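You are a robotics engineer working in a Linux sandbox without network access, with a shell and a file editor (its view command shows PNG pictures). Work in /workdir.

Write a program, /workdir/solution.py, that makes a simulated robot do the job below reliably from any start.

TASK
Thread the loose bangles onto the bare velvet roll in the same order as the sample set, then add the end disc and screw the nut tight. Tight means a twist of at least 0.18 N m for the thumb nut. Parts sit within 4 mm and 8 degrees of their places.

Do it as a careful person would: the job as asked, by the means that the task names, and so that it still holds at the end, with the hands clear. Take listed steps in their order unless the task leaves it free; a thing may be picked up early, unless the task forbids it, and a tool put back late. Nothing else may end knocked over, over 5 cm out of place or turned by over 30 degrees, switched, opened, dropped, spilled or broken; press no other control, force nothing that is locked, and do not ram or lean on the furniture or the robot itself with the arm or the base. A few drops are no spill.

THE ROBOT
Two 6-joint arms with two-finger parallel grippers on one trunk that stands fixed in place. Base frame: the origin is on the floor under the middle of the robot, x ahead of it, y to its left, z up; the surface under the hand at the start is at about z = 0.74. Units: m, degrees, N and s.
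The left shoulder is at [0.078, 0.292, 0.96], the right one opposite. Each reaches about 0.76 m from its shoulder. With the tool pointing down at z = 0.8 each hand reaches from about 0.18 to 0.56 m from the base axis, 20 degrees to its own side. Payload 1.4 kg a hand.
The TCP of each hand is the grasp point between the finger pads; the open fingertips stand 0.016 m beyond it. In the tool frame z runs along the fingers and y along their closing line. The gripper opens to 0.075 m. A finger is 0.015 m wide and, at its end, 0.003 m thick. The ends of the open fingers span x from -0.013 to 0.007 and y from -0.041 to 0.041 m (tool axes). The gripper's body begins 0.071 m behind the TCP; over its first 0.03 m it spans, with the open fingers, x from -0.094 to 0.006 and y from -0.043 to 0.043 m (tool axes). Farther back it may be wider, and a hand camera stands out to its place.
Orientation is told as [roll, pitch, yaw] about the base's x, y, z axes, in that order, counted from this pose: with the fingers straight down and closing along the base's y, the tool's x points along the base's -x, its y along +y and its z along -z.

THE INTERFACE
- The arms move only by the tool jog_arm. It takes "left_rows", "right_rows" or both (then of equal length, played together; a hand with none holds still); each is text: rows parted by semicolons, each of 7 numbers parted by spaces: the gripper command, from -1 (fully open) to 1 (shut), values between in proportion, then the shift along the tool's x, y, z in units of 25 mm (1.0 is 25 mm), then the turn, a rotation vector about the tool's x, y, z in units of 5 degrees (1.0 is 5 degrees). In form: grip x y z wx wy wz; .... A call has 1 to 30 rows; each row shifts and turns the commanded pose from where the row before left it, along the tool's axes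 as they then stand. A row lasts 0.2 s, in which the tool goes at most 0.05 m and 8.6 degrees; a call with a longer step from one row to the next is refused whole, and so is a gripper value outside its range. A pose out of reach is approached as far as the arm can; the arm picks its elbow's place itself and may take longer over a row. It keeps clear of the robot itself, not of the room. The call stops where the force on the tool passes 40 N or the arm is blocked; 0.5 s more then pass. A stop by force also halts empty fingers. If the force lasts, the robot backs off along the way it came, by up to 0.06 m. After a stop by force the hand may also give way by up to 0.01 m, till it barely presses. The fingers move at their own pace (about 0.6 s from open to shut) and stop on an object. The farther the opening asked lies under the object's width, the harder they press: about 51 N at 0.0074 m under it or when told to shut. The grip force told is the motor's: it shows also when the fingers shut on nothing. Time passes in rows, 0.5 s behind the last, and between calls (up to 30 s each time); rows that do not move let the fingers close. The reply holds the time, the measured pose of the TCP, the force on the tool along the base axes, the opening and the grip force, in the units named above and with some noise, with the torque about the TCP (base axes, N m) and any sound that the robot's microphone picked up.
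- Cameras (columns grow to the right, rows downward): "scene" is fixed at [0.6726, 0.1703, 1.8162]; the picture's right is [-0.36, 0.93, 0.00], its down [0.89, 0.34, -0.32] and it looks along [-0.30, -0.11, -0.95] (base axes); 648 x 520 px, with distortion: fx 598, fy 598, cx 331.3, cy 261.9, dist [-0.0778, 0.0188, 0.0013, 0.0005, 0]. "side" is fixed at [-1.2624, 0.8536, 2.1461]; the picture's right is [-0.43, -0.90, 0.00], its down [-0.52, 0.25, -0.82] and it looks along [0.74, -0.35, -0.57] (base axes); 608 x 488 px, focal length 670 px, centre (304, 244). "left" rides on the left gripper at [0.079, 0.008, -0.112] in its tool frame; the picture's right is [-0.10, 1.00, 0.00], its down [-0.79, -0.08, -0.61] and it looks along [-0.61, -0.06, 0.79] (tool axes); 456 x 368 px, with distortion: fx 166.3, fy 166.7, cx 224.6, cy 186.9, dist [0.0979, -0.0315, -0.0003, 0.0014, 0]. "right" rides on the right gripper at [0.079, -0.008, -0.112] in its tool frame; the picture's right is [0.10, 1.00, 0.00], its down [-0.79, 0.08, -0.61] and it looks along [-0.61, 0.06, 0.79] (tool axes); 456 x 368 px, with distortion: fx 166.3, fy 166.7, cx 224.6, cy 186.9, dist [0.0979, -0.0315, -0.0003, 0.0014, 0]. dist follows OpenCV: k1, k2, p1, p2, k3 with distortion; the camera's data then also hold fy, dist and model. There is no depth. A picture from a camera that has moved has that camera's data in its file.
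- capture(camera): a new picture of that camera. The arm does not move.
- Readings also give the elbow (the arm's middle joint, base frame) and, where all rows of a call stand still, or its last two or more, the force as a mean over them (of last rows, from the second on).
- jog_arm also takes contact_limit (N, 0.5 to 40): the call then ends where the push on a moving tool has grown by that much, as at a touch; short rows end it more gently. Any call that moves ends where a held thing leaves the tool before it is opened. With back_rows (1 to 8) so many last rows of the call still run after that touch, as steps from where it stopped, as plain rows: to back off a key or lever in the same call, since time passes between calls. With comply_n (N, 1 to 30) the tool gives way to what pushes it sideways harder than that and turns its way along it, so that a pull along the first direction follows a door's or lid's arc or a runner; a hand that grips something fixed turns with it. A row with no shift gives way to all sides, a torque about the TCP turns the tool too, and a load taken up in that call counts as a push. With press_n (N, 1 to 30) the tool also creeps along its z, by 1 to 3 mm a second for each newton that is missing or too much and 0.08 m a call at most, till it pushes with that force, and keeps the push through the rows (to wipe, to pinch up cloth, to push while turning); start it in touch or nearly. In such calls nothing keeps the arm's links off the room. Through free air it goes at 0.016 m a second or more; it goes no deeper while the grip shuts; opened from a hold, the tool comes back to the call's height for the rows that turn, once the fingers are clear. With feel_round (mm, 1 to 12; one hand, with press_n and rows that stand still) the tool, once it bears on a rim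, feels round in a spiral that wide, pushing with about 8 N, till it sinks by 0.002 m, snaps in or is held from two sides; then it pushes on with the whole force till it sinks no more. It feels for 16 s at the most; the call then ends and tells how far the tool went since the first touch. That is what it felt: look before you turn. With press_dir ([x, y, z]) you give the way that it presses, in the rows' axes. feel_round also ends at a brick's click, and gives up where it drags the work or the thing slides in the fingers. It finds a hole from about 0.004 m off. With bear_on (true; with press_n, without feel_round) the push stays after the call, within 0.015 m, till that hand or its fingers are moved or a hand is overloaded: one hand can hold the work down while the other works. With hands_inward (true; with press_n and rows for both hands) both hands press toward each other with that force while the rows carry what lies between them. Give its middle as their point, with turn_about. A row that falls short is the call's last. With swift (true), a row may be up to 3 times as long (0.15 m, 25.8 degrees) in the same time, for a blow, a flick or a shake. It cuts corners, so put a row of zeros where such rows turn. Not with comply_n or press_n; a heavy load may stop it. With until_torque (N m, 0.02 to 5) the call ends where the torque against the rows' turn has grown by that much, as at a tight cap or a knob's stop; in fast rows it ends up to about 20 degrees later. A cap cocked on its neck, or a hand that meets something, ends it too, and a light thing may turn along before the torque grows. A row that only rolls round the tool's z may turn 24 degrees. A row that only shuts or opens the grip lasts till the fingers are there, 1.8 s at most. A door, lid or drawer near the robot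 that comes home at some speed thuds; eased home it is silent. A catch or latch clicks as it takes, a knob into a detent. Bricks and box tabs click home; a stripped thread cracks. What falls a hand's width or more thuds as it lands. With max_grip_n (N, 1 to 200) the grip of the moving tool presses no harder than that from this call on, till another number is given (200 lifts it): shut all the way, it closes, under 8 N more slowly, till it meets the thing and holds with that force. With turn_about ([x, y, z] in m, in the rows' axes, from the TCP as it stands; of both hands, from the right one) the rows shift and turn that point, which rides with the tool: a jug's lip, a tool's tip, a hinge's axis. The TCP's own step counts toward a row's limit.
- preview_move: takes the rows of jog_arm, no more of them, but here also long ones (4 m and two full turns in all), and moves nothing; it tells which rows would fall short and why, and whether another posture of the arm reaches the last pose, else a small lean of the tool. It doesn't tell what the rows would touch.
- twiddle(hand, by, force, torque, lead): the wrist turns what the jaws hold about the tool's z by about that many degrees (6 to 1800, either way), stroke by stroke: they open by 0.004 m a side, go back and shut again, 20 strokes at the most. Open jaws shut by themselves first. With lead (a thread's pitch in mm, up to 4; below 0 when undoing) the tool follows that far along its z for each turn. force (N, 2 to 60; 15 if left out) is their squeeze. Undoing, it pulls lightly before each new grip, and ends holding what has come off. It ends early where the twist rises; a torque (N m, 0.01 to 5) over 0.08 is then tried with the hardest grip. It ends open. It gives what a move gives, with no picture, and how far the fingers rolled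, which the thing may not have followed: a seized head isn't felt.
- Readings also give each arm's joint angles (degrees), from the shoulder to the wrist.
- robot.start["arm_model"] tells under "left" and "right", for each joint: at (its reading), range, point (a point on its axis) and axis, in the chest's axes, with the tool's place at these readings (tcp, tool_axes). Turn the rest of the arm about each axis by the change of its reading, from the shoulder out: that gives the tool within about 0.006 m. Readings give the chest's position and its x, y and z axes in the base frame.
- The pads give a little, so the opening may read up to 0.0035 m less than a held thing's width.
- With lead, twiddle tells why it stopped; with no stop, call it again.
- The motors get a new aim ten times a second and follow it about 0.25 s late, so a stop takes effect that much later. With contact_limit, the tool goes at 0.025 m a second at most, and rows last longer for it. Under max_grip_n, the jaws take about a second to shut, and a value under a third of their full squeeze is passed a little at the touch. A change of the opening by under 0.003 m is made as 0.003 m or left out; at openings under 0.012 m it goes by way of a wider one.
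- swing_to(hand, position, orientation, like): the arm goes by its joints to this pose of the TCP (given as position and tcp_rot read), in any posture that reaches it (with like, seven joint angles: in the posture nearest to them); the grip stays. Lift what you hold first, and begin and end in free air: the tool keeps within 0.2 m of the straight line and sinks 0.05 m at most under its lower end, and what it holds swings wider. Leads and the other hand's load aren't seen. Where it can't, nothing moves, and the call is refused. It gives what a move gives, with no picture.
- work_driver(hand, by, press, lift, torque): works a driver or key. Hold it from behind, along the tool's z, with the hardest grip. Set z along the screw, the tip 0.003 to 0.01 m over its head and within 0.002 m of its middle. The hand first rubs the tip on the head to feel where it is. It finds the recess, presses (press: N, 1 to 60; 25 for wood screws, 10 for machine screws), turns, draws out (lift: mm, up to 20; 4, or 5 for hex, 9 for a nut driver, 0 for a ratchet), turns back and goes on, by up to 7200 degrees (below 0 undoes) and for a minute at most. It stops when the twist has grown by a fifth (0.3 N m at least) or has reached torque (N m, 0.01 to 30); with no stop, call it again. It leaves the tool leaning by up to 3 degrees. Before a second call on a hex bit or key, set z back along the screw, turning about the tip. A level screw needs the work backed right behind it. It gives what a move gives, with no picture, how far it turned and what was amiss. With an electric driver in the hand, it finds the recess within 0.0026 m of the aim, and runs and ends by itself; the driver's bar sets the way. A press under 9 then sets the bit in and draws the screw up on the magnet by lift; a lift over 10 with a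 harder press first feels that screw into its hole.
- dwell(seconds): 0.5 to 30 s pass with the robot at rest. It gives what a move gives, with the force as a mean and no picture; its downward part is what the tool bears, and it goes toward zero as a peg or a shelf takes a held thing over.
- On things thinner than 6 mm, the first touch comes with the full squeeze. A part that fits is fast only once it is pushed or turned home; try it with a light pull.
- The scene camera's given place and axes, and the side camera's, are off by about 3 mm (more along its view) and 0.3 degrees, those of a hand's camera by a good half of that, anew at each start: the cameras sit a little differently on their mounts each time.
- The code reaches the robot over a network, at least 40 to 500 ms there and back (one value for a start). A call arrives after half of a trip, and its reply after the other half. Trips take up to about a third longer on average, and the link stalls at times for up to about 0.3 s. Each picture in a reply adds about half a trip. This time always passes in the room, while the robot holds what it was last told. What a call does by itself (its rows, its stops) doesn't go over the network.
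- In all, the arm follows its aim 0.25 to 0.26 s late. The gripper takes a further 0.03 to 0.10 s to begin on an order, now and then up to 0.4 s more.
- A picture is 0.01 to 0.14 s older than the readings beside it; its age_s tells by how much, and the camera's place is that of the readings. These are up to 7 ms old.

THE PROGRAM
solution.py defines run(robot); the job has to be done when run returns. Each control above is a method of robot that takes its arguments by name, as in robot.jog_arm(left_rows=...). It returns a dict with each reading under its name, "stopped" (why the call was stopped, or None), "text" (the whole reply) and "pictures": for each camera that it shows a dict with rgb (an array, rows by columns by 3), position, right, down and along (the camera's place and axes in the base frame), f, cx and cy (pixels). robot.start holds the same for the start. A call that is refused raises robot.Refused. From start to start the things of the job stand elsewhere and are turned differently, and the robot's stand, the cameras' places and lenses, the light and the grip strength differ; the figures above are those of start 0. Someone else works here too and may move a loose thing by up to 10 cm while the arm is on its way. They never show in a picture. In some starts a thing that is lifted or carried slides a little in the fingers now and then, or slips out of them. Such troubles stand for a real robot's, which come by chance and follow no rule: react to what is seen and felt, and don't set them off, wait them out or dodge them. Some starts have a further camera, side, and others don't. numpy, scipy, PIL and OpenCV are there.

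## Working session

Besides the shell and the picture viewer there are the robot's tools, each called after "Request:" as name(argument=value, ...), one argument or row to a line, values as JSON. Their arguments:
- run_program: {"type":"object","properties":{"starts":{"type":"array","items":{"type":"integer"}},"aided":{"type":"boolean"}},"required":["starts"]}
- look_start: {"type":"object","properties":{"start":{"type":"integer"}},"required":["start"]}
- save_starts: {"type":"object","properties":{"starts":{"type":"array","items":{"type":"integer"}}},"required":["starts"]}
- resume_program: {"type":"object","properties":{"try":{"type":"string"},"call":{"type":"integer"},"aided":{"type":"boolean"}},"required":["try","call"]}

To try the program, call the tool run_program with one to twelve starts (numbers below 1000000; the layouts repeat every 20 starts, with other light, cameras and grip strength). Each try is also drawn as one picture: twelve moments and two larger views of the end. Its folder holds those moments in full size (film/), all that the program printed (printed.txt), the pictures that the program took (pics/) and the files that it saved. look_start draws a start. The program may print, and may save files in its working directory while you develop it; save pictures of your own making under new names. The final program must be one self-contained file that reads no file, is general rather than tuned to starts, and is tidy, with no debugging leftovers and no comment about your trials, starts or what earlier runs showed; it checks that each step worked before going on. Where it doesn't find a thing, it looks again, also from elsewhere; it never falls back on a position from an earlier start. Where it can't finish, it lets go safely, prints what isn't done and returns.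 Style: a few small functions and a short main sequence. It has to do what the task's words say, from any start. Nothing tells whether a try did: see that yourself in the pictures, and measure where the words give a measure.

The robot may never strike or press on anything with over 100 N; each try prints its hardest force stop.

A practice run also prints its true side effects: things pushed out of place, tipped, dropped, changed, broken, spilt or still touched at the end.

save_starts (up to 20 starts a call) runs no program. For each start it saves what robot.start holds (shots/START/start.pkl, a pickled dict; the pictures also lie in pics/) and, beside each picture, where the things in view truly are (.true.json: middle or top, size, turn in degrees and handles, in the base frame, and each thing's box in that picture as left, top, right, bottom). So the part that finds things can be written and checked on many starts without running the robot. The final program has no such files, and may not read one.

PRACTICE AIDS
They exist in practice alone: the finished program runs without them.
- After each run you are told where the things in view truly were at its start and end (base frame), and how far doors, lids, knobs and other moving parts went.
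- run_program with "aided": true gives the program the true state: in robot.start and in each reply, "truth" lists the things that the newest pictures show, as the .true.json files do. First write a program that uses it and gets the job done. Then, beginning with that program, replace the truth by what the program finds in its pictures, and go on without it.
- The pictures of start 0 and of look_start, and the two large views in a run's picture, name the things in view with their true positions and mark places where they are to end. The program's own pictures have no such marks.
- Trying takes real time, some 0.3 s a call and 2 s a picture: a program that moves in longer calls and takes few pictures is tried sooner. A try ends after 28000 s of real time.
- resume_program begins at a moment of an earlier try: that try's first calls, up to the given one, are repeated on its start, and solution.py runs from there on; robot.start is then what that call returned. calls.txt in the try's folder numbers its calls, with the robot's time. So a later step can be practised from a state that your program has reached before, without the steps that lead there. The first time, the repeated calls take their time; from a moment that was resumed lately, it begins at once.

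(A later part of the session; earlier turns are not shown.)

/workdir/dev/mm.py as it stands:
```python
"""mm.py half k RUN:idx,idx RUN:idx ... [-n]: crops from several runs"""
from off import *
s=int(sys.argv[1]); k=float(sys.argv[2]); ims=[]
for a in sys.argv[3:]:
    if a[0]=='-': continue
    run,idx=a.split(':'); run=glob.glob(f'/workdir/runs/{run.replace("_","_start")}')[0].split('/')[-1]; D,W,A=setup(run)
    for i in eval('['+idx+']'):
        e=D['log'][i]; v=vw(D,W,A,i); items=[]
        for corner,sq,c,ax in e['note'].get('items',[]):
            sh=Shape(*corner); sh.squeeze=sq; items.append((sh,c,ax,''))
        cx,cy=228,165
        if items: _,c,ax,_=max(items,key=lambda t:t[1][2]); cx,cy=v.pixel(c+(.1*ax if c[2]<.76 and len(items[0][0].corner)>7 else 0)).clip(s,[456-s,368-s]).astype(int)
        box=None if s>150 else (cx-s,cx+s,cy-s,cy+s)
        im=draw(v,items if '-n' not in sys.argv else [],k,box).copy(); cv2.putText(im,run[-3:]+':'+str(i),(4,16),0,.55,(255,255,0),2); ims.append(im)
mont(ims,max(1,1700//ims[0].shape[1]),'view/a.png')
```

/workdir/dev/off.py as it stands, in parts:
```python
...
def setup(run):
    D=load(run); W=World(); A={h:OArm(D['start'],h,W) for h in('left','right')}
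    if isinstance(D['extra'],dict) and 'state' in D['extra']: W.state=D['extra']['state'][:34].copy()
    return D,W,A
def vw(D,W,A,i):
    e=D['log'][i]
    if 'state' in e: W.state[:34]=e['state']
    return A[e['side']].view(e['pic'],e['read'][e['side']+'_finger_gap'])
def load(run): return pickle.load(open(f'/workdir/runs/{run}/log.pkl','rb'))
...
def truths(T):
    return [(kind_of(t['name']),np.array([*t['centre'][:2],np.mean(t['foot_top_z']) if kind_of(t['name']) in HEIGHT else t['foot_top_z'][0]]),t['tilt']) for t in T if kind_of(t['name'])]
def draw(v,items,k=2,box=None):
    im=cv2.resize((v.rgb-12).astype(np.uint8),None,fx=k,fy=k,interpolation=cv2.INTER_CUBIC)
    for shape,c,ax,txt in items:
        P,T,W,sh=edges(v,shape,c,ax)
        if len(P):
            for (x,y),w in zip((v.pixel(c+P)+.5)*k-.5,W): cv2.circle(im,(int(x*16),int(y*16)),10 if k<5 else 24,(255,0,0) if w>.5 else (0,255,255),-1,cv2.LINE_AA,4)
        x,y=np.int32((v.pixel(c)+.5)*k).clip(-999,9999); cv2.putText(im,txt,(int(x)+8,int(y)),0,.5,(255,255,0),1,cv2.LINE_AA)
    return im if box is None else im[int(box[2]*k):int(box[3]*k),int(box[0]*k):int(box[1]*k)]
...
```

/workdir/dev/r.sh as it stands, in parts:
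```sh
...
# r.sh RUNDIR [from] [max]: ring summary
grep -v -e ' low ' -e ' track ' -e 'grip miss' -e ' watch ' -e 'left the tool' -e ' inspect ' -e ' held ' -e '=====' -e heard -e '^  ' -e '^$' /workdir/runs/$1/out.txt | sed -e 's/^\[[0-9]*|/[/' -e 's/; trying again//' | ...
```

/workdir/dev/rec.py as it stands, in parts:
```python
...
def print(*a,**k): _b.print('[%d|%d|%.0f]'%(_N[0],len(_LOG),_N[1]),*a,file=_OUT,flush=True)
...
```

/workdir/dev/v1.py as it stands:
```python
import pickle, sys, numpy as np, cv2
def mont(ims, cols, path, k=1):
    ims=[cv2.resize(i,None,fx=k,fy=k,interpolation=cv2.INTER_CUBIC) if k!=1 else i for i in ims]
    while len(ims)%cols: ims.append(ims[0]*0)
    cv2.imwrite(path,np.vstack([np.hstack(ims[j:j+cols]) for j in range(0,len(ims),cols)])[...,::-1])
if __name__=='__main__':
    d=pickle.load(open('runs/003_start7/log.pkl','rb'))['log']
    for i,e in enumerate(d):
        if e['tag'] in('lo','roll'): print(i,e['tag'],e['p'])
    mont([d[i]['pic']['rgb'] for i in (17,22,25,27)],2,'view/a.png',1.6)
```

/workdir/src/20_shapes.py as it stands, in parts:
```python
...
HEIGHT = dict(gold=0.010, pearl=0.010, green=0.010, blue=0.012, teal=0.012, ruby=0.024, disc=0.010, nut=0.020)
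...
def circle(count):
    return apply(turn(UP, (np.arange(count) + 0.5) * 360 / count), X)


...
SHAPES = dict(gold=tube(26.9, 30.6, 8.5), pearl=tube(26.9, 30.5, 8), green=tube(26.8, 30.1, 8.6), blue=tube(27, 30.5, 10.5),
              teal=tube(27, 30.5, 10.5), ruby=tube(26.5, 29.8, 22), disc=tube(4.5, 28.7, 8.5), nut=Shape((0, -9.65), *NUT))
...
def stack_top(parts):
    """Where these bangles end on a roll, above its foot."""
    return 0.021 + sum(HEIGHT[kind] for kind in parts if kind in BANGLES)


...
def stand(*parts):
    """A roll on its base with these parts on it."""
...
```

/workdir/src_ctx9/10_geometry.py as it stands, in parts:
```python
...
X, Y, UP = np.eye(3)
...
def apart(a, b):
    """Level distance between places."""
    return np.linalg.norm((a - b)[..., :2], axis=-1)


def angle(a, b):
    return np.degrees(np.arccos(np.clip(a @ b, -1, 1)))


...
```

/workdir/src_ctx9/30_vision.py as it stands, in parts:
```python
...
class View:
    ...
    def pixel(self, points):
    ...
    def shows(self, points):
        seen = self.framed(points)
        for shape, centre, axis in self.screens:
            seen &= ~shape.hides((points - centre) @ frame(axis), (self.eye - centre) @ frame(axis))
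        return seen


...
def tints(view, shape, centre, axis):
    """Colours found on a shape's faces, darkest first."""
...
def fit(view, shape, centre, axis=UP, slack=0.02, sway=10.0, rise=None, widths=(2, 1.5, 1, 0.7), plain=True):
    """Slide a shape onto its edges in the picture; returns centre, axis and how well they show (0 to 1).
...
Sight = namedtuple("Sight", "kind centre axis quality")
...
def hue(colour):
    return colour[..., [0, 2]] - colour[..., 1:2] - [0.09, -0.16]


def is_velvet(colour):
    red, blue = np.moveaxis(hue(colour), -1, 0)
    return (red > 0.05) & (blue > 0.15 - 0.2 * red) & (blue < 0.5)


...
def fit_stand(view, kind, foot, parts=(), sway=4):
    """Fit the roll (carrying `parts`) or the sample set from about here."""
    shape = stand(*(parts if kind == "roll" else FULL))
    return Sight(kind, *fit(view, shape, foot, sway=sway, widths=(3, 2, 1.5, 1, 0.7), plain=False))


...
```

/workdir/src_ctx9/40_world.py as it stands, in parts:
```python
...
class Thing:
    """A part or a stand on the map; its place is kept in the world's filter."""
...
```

```bash
cd /workdir && rm -f view/*.png; grep -n "check" runs/030_start614/out.txt | tail -9 | cut -c1-140; python3 dev/mm.py 50 4 030_614:223,229,244,250 030_607:242,216,42,257
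```

```text
179:[668|187|1528] check pearl q0.68 gain -0.26 caught z147 tilt 24 q0.83 [(147, 24), (48, 0)]
182:[700|193|1610] check pearl q0.67 gain +0.41 caught z143 tilt 31 q0.39 [(126, 0), (48, 0)]
198:[738|206|1691] check teal q0.66 gain -0.43 caught z149 tilt 20 q0.70 [(38, 0), (148, 20)]
201:[769|212|1752] check teal q0.68 gain -0.22 caught z147 tilt 20 q0.65 [(38, 0), (148, 19)]
204:[798|218|1809] check teal q0.68 gain -0.26 caught z147 tilt 22 q0.63 [(38, 0), (148, 19)]
207:[826|224|1865] check teal q0.67 gain +0.12 caught z144 tilt 13 q0.62 [(38, 0), (137, 0)]
210:[861|230|1950] check teal q0.64 gain +0.10 caught z144 tilt 13 q0.62 [(38, 0), (137, 0)]
227:[905|245|2034] check gold q0.68 gain +0.47 caught z143 tilt 14 q0.62 [(147, 0), (27, 0)]
230:[935|251|2093] check gold q0.67 gain +0.33 caught z144 tilt 13 q0.65 [(147, 0), (27, 0)]
```

View /workdir/view/a.png

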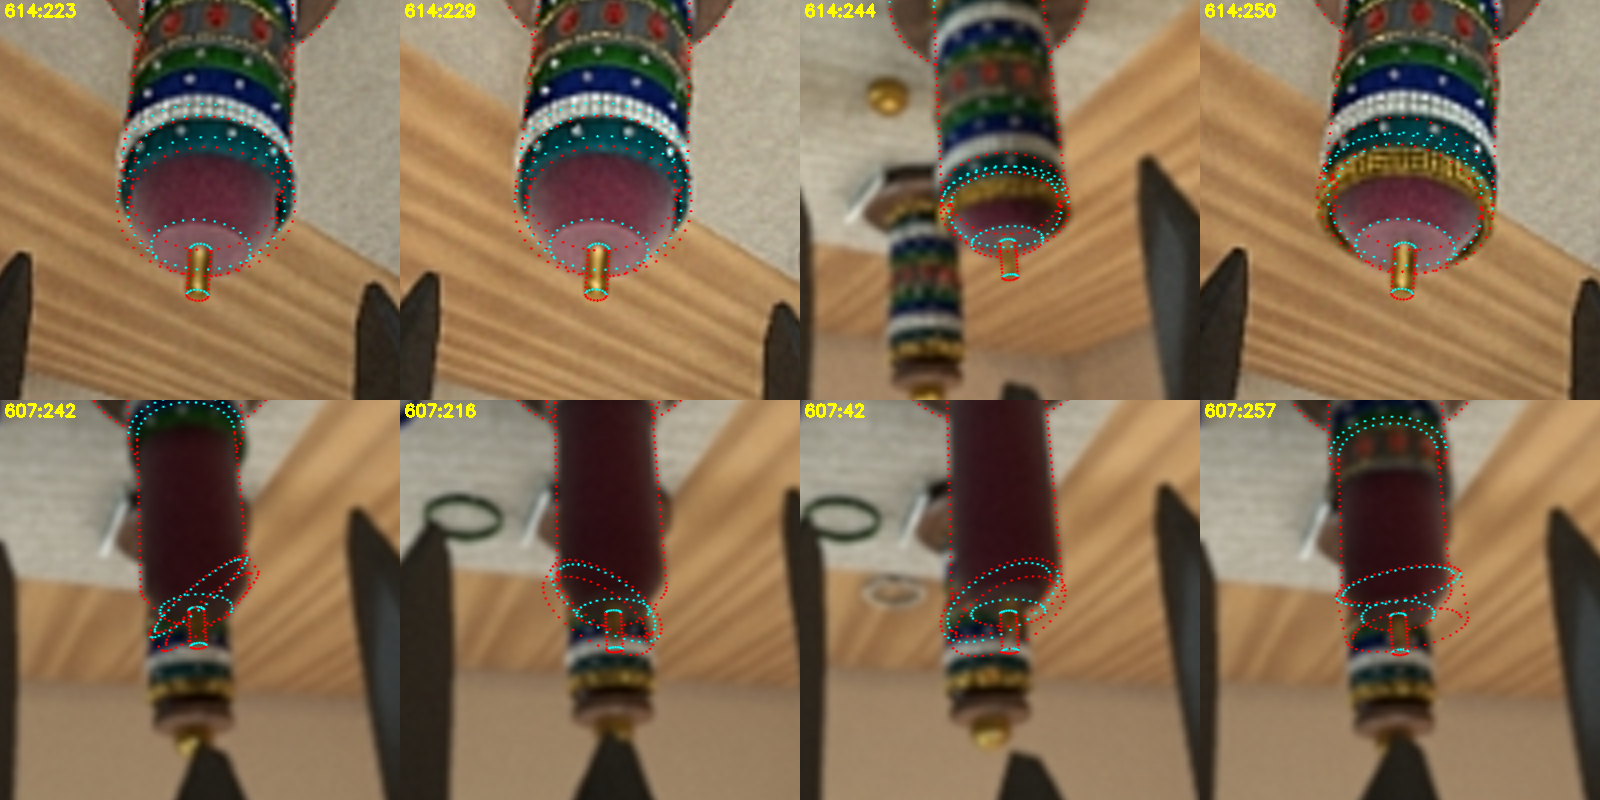

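```bash
cd /workdir && cat > dev/p2.py <<'EOF'
from off import *
import re
def dbg(*a): pass
for run in sys.argv[1:]:
  D,W,A=setup(run)
  def prep(i):
    e=D['log'][i]; W.stands={}; W.stack=e['stack']; W.state=W.state[:34]; W.cover=W.cover[:34,:34]
    for k,p in e['stands'].items(): W.stands[k]=Thing(W,Sight(k,p,UP,1)); W.state[W.stands[k].slot]=p
    return e,vw(D,W,A,i)
  for i,e in enumerate(D['log']):
    if 'check' not in e['note'] or len(e['stack'])<6: continue
    roll,gain,c=e['note']['check']; roll=Sight(*roll); c=Sight(*c); e,v=prep(i); kind=c.kind
    roll=fit_stand(v,'roll',roll.centre,W.stack,sway=1) if 0 else roll
    T=[(round(t['centre'][2]*1000-751),t['tilt']) for t in e['truth'] if kind in t['name'] and apart(np.array(t['centre']),roll.centre)<.03 and t['centre'][2]>.84]
    v.screens=[(stand(),roll.centre,roll.axis)]; z=stack_top(W.stack)+HEIGHT[kind]/2; out=''
    for dz in(-.002,.001):
        cc,ax,q=fit(v,SHAPES[kind],roll.centre+(z+dz)*roll.axis,roll.axis,slack=.001,sway=2,rise=.004,widths=(2,1.2,.7)); out+=' flat z%.0f t%.0f q%.2f'%((cc-roll.centre)[2]*1000,angle(ax,roll.axis),q*(1-is_velvet(tints(v,SHAPES[kind],cc,ax)).mean()))
    print(run[-3:],i,len(W.stack),kind,T,'gain %+.2f'%gain,'tilted %.0f q%.2f'%(angle(c.axis,roll.axis),c.quality),'exp z%.0f'%(z*1000),out)
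EOF
python3 dev/p2.py 030_start614 030_start608 030_start616 030_start619 2>&1 | cut -c1-150
```

```text
614 141 6 green [(104, 0)] gain +0.44 tilted 40 q0.34 exp z104  flat z102 t1 q0.57 flat z102 t1 q0.58
614 159 7 blue [(115, 0)] gain +0.40 tilted 44 q0.42 exp z115  flat z113 t1 q0.65 flat z113 t1 q0.59
614 174 8 pearl [(148, 36)] gain -0.29 tilted 33 q0.75 exp z126  flat z130 t1 q0.28 flat z132 t1 q0.30
614 180 8 pearl [(147, 20)] gain -0.30 tilted 21 q0.77 exp z126  flat z117 t1 q0.57 flat z118 t1 q0.54
614 186 8 pearl [(147, 24)] gain -0.26 tilted 25 q0.83 exp z126  flat z117 t1 q0.61 flat z118 t1 q0.59
614 192 8 pearl [(126, 0)] gain +0.41 tilted 31 q0.39 exp z126  flat z126 t1 q0.67 flat z126 t1 q0.67
614 205 9 teal [(148, 20)] gain -0.43 tilted 21 q0.70 exp z137  flat z126 t0 q0.69 flat z139 t1 q0.18
614 211 9 teal [(148, 19)] gain -0.22 tilted 20 q0.65 exp z137  flat z127 t1 q0.49 flat z138 t1 q0.44
614 217 9 teal [(148, 19)] gain -0.26 tilted 21 q0.63 exp z137  flat z127 t2 q0.46 flat z138 t1 q0.40
614 223 9 teal [(137, 0)] gain +0.12 tilted 13 q0.62 exp z137  flat z136 t1 q0.73 flat z137 t1 q0.73
614 229 9 teal [(137, 0)] gain +0.10 tilted 13 q0.62 exp z137  flat z136 t0 q0.75 flat z137 t0 q0.75
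614 244 10 gold [(147, 0)] gain +0.47 tilted 14 q0.62 exp z148  flat z146 t1 q0.67 flat z146 t1 q0.68
614 250 10 gold [(147, 0)] gain +0.33 tilted 13 q0.65 exp z148  flat z144 t3 q0.45 flat z146 t1 q0.59
```

```bash
cd /workdir && cat > dev/p3.py <<'EOF'
from off import *
import re
def dbg(*a): pass
rows=[]
for f in sorted(glob.glob('/workdir/runs/03[01]_start[67]*/log.pkl')):
  run=f.split('/')[-2]; D,W,A=setup(run)
  def prep(i):
    e=D['log'][i]; W.stands={}; W.stack=e['stack']; W.state=W.state[:34]; W.cover=W.cover[:34,:34]
    for k,p in e['stands'].items(): W.stands[k]=Thing(W,Sight(k,p,UP,1)); W.state[W.stands[k].slot]=p
    return e,vw(D,W,A,i)
  for i,e in enumerate(D['log']):
    if 'inspect' not in e['note'] or not e['truth']: continue
    e,v=prep(i); T=truths(e['truth']); r=[c for k,c,t in T if k=='roll']
    off=(e['stands']['roll']-r[0])*[1,1,0] if r else np.zeros(3)
    for k,c,t in T:
        if k in('pearl','ruby') and np.linalg.norm(c-v.eye)<.3 and c[2]<.77 and v.shows(c+off+circle(8)*.03).all():
            fits=[fit(v,SHAPES[kk],c+off,UP,sway=12) for kk in('pearl','ruby')]; centre,axis,q=fits[k=='ruby']
            if apart(centre,c+off)>.015: continue
            out=[]
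            for kk,(centre,axis,q) in zip(('pearl','ruby'),fits):
                colours=tints(v,SHAPES[kk],centre,axis); dark, light = np.median(colours[:len(colours) // 2 + 1], axis=0), colours[len(colours) * 3 // 4]
                ground = np.median(v.colours(centre + circle(16) * 0.045), axis=0); out+=[q,(dark-ground).mean(),(light-ground).mean(),hue(colours)[:,0].std(),np.percentile(hue(colours)[:,0]-hue(ground)[0]*.5,90)]
            rows.append((k,run[-3:],i,np.linalg.norm(c-v.eye),*out))
pickle.dump(rows,open('/workdir/dev/p3.pkl','wb'))
import matplotlib; matplotlib.use('Agg'); import matplotlib.pyplot as P
f,a=P.subplots(2,3,figsize=(15,8))
for k,col in(('pearl','b'),('ruby','r')):
    M=np.array([r[3:] for r in rows if r[0]==k]); print(k,len(M))
    for j in(0,1): a[j,0].plot(M[:,2+5*j],M[:,3+5*j],col+'.'); a[j,1].plot(M[:,3+5*j],M[:,5+5*j],col+'.')
    a[0,2].plot(M[:,1],M[:,6],col+'.'); a[1,2].plot(M[:,4],M[:,2],col+'.')
P.tight_layout(); P.savefig('/workdir/view/a.png',dpi=80)
EOF
rm -f view/*.png; python3 dev/p3.py 2>&1 | tail -4; grep -h " inspect .* none" runs/03[01]*/out.txt | sed -e 's/^\[[0-9]*|/[/' | cut -c1-100 | head -20;  grep -h " inspect " runs/03[01]*/out.txt | wc -l
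```

```text
  File "/workdir/dev/p3.py", line 25, in <module>
    import matplotlib; matplotlib.use('Agg'); import matplotlib.pyplot as P
    ^^^^^^^^^^^^^^^^^
ModuleNotFoundError: No module named 'matplotlib'
[21|218] inspect left gold [0.221 0.238 0.757] tilt 0 none T(+8.9 +0.6 +1.3) tilt 0 
[34|462] inspect left gold [ 0.219 -0.189  0.756] tilt 0 none T(+7.2 -0.2 -0.2) tilt 0 
[36|501] inspect left nut [0.433 0.395 0.761] tilt 0 none T(+155.4 +402.4 +0.1) tilt 0 
[53|669] inspect left gold [0.22  0.237 0.757] tilt 0 none T(+7.8 +0.2 +0.7) tilt 0 
[100|1173] inspect left gold [ 0.246 -0.134  0.754] tilt 0 none T(-0.5 -412.6 -2.0) tilt 0 m3(+3.8 +
[28|313] inspect right gold [0.361 0.051 0.754] tilt 0 none T(-72.8 +83.6 -9.0) tilt 14 m3(+2.0 -0.1
[202|1961] inspect right pearl [0.455 0.044 0.754] tilt 0 none T(+22.6 +53.0 -2.0) tilt 0 m3(+3.6 -0
[93|1043] inspect right gold [0.313 0.127 0.754] tilt 0 none T(-28.9 +356.9 -2.0) tilt 0 m3(+22.8 -0
[173|1816] inspect right gold [0.385 0.042 0.754] tilt 0 none T(-22.5 +93.4 -2.0) tilt 0 m3(+1.4 +0.
[157|1475] inspect right pearl [ 0.342 -0.262  0.754] tilt 0 none T(-18.6 -0.5 -2.0) tilt 0 m3(+3.7 
[205|2045] inspect right pearl [0.358 0.129 0.754] tilt 0 none T(-77.9 +43.3 -8.0) tilt 13 m3(+142.3
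[234|2399] inspect right pearl [0.358 0.132 0.754] tilt 0 none T(-78.6 +46.2 -8.0) tilt 13 m3(+25.4 
[243|2504] inspect left pearl [0.425 0.09  0.763] tilt 14 none T(-16.8 +13.6 +7.2) tilt 0 
[63|500] inspect left pearl [0.333 0.18  0.757] tilt 8 none T(-12.2 -0.2 +1.3) tilt 0 m6(-1.5 -0.6 -
[69|579] inspect right pearl [ 0.392 -0.103  0.754] tilt 0 none T(+46.7 -282.7 -2.0) tilt 0 m3(+0.3 
[92|791] inspect right gold [ 0.392 -0.103  0.754] tilt 0 none T(+146.6 +127.2 -2.0) tilt 0 m3(-1.3 
176
```

```bash
cd /workdir && python3 - <<'EOF'
import pickle,numpy as np
np.set_printoptions(precision=2,suppress=True,linewidth=200)
rows=pickle.load(open('dev/p3.pkl','rb'))
names='q dark light sdred red90'.split()
for k in('pearl','ruby'):
    M=np.array([r[4:] for r in rows if r[0]==k]); print(k,len(M))
    for j in range(10): print('  ',('asPearl','asRuby')[j//5],names[j%5],np.percentile(M[:,j],[0,2,10,50,90,98,100]))
for r in rows:
    if r[0]=='pearl' and (r[5]<-.45 or r[6]<-.1 or r[4]<.5) or r[0]=='ruby' and r[10]>-.55: print(r[:3],np.array(r[3:]))
EOF
```

```text
pearl 47
   asPearl q [0.13 0.25 0.35 0.53 0.71 0.73 0.74]
   asPearl dark [-0.7  -0.65 -0.41 -0.13  0.05  0.09  0.14]
   asPearl light [-0.12 -0.01  0.04  0.24  0.35  0.4   0.42]
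   asPearl sdred [0.02 0.02 0.03 0.03 0.08 0.09 0.1 ]
   asPearl red90 [-0.12 -0.11 -0.07 -0.03  0.08  0.14  0.15]
   asRuby q [0.12 0.15 0.22 0.33 0.42 0.46 0.5 ]
   asRuby dark [-0.73 -0.55 -0.4  -0.2  -0.07 -0.    0.03]
   asRuby light [-0.2  -0.07  0.    0.18  0.3   0.37  0.39]
   asRuby sdred [0.02 0.02 0.02 0.04 0.1  0.11 0.11]
   asRuby red90 [-0.07 -0.04 -0.03  0.01  0.11  0.14  0.21]
ruby 17
   asPearl q [0.21 0.23 0.33 0.48 0.56 0.58 0.59]
   asPearl dark [-1.16 -1.14 -1.1  -0.88 -0.64 -0.18  0.01]
   asPearl light [-0.76 -0.73 -0.65 -0.47 -0.35 -0.01  0.14]
   asPearl sdred [0.02 0.03 0.06 0.22 0.29 0.3  0.31]
   asPearl red90 [-0.06 -0.04  0.02  0.17  0.35  0.44  0.46]
   asRuby q [0.15 0.23 0.43 0.63 0.67 0.73 0.74]
   asRuby dark [-1.37 -1.35 -1.25 -1.03 -0.76 -0.24 -0.02]
   asRuby light [-0.77 -0.77 -0.76 -0.56 -0.3  -0.02  0.09]
   asRuby sdred [0.02 0.03 0.13 0.28 0.37 0.39 0.4 ]
   asRuby red90 [-0.06 -0.01  0.1   0.4   0.64  0.77  0.83]
('pearl', '601', 21) [ 0.29  0.47  0.02  0.33  0.08  0.08  0.29 -0.09  0.11  0.11  0.1 ]
('pearl', '601', 29) [ 0.29  0.48  0.06  0.32  0.08  0.06  0.32 -0.16  0.22  0.1   0.12]
('pearl', '601', 53) [ 0.3   0.47  0.03  0.29  0.08  0.07  0.33 -0.17  0.23  0.1   0.13]
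('pearl', '604', 100) [ 0.21  0.38 -0.13  0.1   0.02 -0.    0.32 -0.09  0.02  0.02 -0.02]
('pearl', '604', 129) [ 0.19  0.34 -0.51 -0.12  0.05  0.02  0.27 -0.45 -0.06  0.04  0.02]
('pearl', '607', 18) [ 0.21  0.49 -0.22  0.21  0.04 -0.02  0.19 -0.    0.18  0.02 -0.01]
('pearl', '607', 27) [ 0.2   0.43 -0.39  0.12  0.08  0.15  0.32 -0.38 -0.01  0.08  0.11]
('pearl', '607', 129) [ 0.18  0.48  0.05  0.4   0.05 -0.05  0.5  -0.24  0.36  0.06  0.04]
('pearl', '607', 201) [ 0.15  0.26 -0.34  0.16  0.06  0.12  0.24 -0.33 -0.03  0.06  0.12]
('pearl', '607', 202) [ 0.18  0.33 -0.22  0.14  0.02 -0.02  0.28 -0.16  0.11  0.02 -0.02]
('pearl', '613', 173) [ 0.27  0.41 -0.33  0.08  0.03 -0.02  0.2  -0.12  0.11  0.03 -0.01]
('pearl', '614', 43) [ 0.24  0.41 -0.65  0.01  0.04  0.01  0.2  -0.27  0.03  0.04 -0.  ]
('pearl', '616', 18) [ 0.3   0.35 -0.37  0.01  0.1   0.09  0.31 -0.16  0.16  0.1   0.06]
('pearl', '616', 221) [ 0.18  0.13 -0.08  0.06  0.02  0.07  0.12 -0.09  0.05  0.02  0.08]
('ruby', '616', 238) [ 0.26  0.21  0.01  0.14  0.02  0.08  0.15 -0.02  0.09  0.02  0.09]
('pearl', '702', 62) [ 0.18  0.46 -0.37  0.25  0.03  0.    0.36 -0.73 -0.2   0.05  0.07]
('pearl', '708', 41) [ 0.23  0.45 -0.7   0.21  0.03 -0.04  0.16 -0.22  0.21  0.06 -0.04]
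('pearl', '709', 69) [ 0.28  0.37 -0.15  0.16  0.09  0.04  0.27 -0.2   0.18  0.07  0.01]
('pearl', '711', 16) [ 0.23  0.5  -0.26  0.27  0.05 -0.08  0.24 -0.29  0.19  0.04 -0.07]
('pearl', '713', 113) [ 0.2   0.39 -0.23  0.18  0.04  0.02  0.3  -0.36  0.1   0.04  0.03]
('pearl', '716', 16) [ 0.3   0.38 -0.25  0.12  0.07  0.14  0.3  -0.19  0.21  0.11  0.21]
('pearl', '716', 96) [ 0.27  0.35 -0.04  0.14  0.07  0.13  0.29 -0.19  0.15  0.02  0.03]
```

```bash
cd /workdir && cat > dev/p4.py <<'EOF'
from off import *
def dbg(*a): pass
rows=[r for r in pickle.load(open('/workdir/dev/p3.pkl','rb')) if r[0]=='pearl']; rows.sort(key=lambda r:r[4]); ims=[]; cache={}; views=[]
for r in rows:
    run=glob.glob('/workdir/runs/03[01]_start'+r[1])[0].split('/')[-1]
    if run not in cache: cache={run:setup(run)}
    D,W,A=cache[run]; e=D['log'][r[2]]; v=vw(D,W,A,r[2]); v.screens=[]; T=truths(e['truth']); rr=[c for k,c,t in T if k=='roll']
    off=(e['stands']['roll']-rr[0])*[1,1,0] if rr else np.zeros(3)
    c=min([c for k,c,t in T if k=='pearl'],key=lambda c:abs(np.linalg.norm(c-v.eye)-r[3]))+off
    views.append((r[1:3],v,c))
for name,v,c in views[:24]:
    f=[fit(v,SHAPES['pearl'],c,UP,sway=12,plain=p) for p in(True,False)]; cx,cy=v.pixel(c).clip(40,[416,328]).astype(int)
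    im=draw(v,[],3.4,(cx-40,cx+40,cy-40,cy+40)).copy(); cv2.putText(im,'%s:%d %.2f %.2f'%(*name,f[0][2],f[1][2]),(4,16),0,.55,(255,0,0),2); ims.append(im)
mont([cv2.resize(i,(272,272)) for i in ims],6,'/workdir/view/a.png')
for _,v,_ in views: v.arm=None
pickle.dump([(n,v.__dict__,c) for n,v,c in views],open('/workdir/dev/p4.pkl','wb'))
EOF
rm -f view/*.png; python3 dev/p4.py
```

```text
(no output)
```

View /workdir/view/a.png

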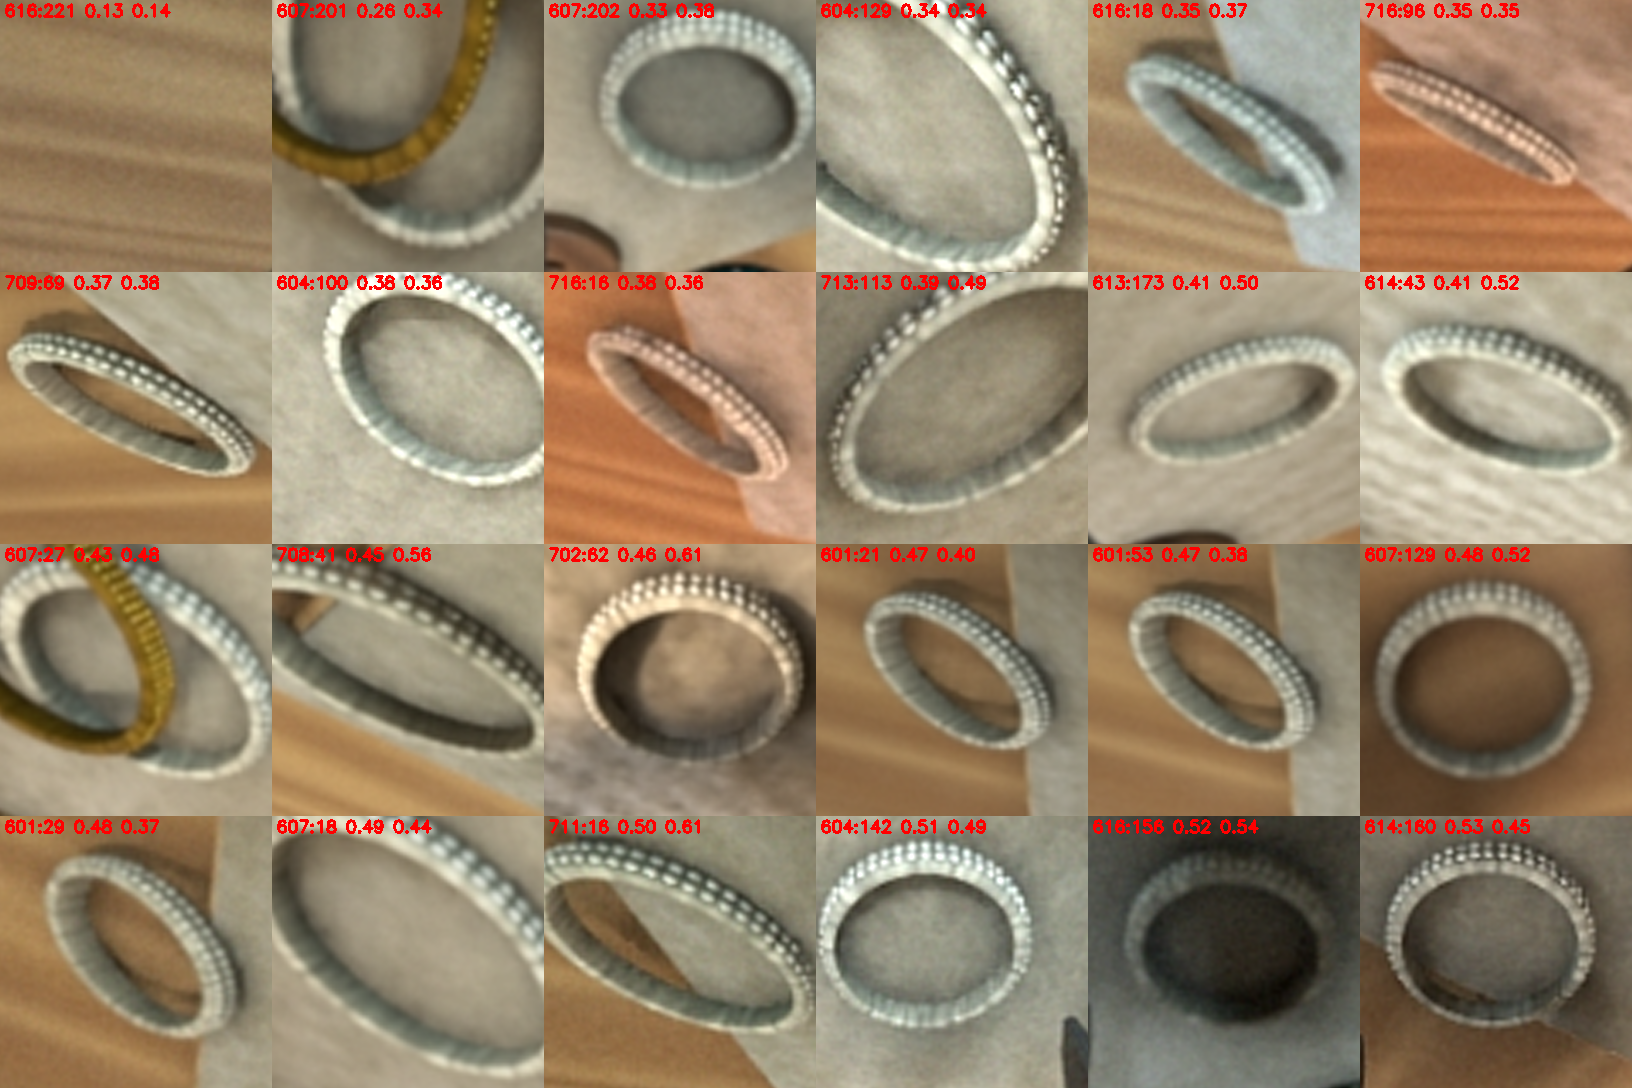

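```bash
cd /workdir && cat dev/s3.py; python3 dev/s3.py 031
```

```text
import re,glob,sys,numpy as np
rows=[]
for f in sorted(sum([glob.glob('runs/%s*/out.txt'%a) for a in sys.argv[1:]],[])):
    k=None
    for l in open(f):
        if '=====' in l: k=l.split()[-1]
        m=re.search(r'low \((.*?)\) TRUE\((.*?)\) (\d+)/(\d+) own(\S+) q(\S+)',l)
        if m and k not in('nut',):
            e=np.array(m[1].split(),float); t=np.array(m[2].split(),float); q=np.array(m[6].split('/'),float)
            if int(m[4])==0 and int(m[3])<5 and q.min()>.3 and abs(t[:2]).max()<8: rows.append((f[5:17],k,t[2],e[0]-t[0],float(m[5])-t[0],e[1]-t[1],e[2]-t[2]))
for lo,hi in((-9,5),(5,20),(20,60)):
    R=[r for r in rows if lo<=r[2]<hi]; A=np.array([r[3:] for r in R]); print('z',lo,hi,len(R),'fused x, own x, y, z: mean',A.mean(0).round(2),'sd',A.std(0).round(2),'corr',np.corrcoef(A[:,0],A[:,1])[0,1].round(2),'avg sd',A[:,:2].mean(1).std().round(2))
R=[r for r in rows if r[2]<12]
for key in(0,1):
  for s in sorted({r[key] for r in R}):
    A=np.array([r[3:] for r in R if r[key]==s]); print(s,len(A),A.mean(0).round(1),A.std(0).round(1))
z -9 5 50 fused x, own x, y, z: mean [-0.09 -0.33 -0.05 -0.85] sd [0.41 1.7  0.54 0.45] corr 0.35 avg sd 0.94
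z 5 20 44 fused x, own x, y, z: mean [-0.04 -0.61  0.09 -0.63] sd [0.47 1.75 0.55 0.36] corr 0.14 avg sd 0.93
z 20 60 35 fused x, own x, y, z: mean [ 0.07 -0.21  0.14 -0.61] sd [0.44 1.51 0.64 0.42] corr 0.03 avg sd 0.79
031_start700 5 [ 0.3  0.3 -0.  -0.7] [0.3 0.9 0.2 0.3]
031_start701 6 [ 0.1 -0.2 -0.2 -0.7] [0.2 1.3 0.1 0.3]
031_start702 6 [-0.4 -0.5  0.1 -0.6] [0.6 1.1 0.4 0.6]
031_start704 6 [-0.1 -1.1  0.  -0.5] [0.3 0.3 0.3 0.1]
031_start705 12 [-0.2 -0.4  0.2 -0.7] [0.6 1.3 0.9 0.4]
031_start706 6 [-0.1 -1.  -0.4 -0.9] [0.3 1.4 0.4 0.6]
031_start708 4 [ 0.  -1.3 -0.2 -1. ] [0.4 0.3 0.1 0.3]
031_start709 7 [-0.4 -0.3  0.  -1. ] [0.2 1.4 0.6 0.3]
031_start711 5 [-0.1 -0.3 -0.2 -0.7] [0.2 0.5 0.3 0.4]
031_start712 4 [ 0.2 -2.6  0.2 -0.5] [0.3 2.4 0.4 0.4]
031_start713 9 [-0.3  0.2  0.2 -0.6] [0.3 0.7 0.2 0.3]
031_start716 7 [ 0.1  0.4 -0.5 -1.1] [0.4 3.9 0.7 0.5]
blue 7 [-0.2 -0.2  0.2 -0.8] [0.4 0.9 0.1 0.6]
gold 20 [-0.   0.8 -0.2 -0.8] [0.4 1.8 0.5 0.4]
green 17 [-0.2 -1.4  0.1 -0.8] [0.3 1.5 0.4 0.4]
pearl 12 [-0.3 -1.3 -0.  -0.5] [0.6 1.2 0.5 0.4]
ruby 2 [ 0.4 -5.   0.  -0.1] [0. 0. 0. 0.]
teal 19 [ 0.   0.1 -0.  -0.8] [0.4 0.8 0.8 0.4]
```

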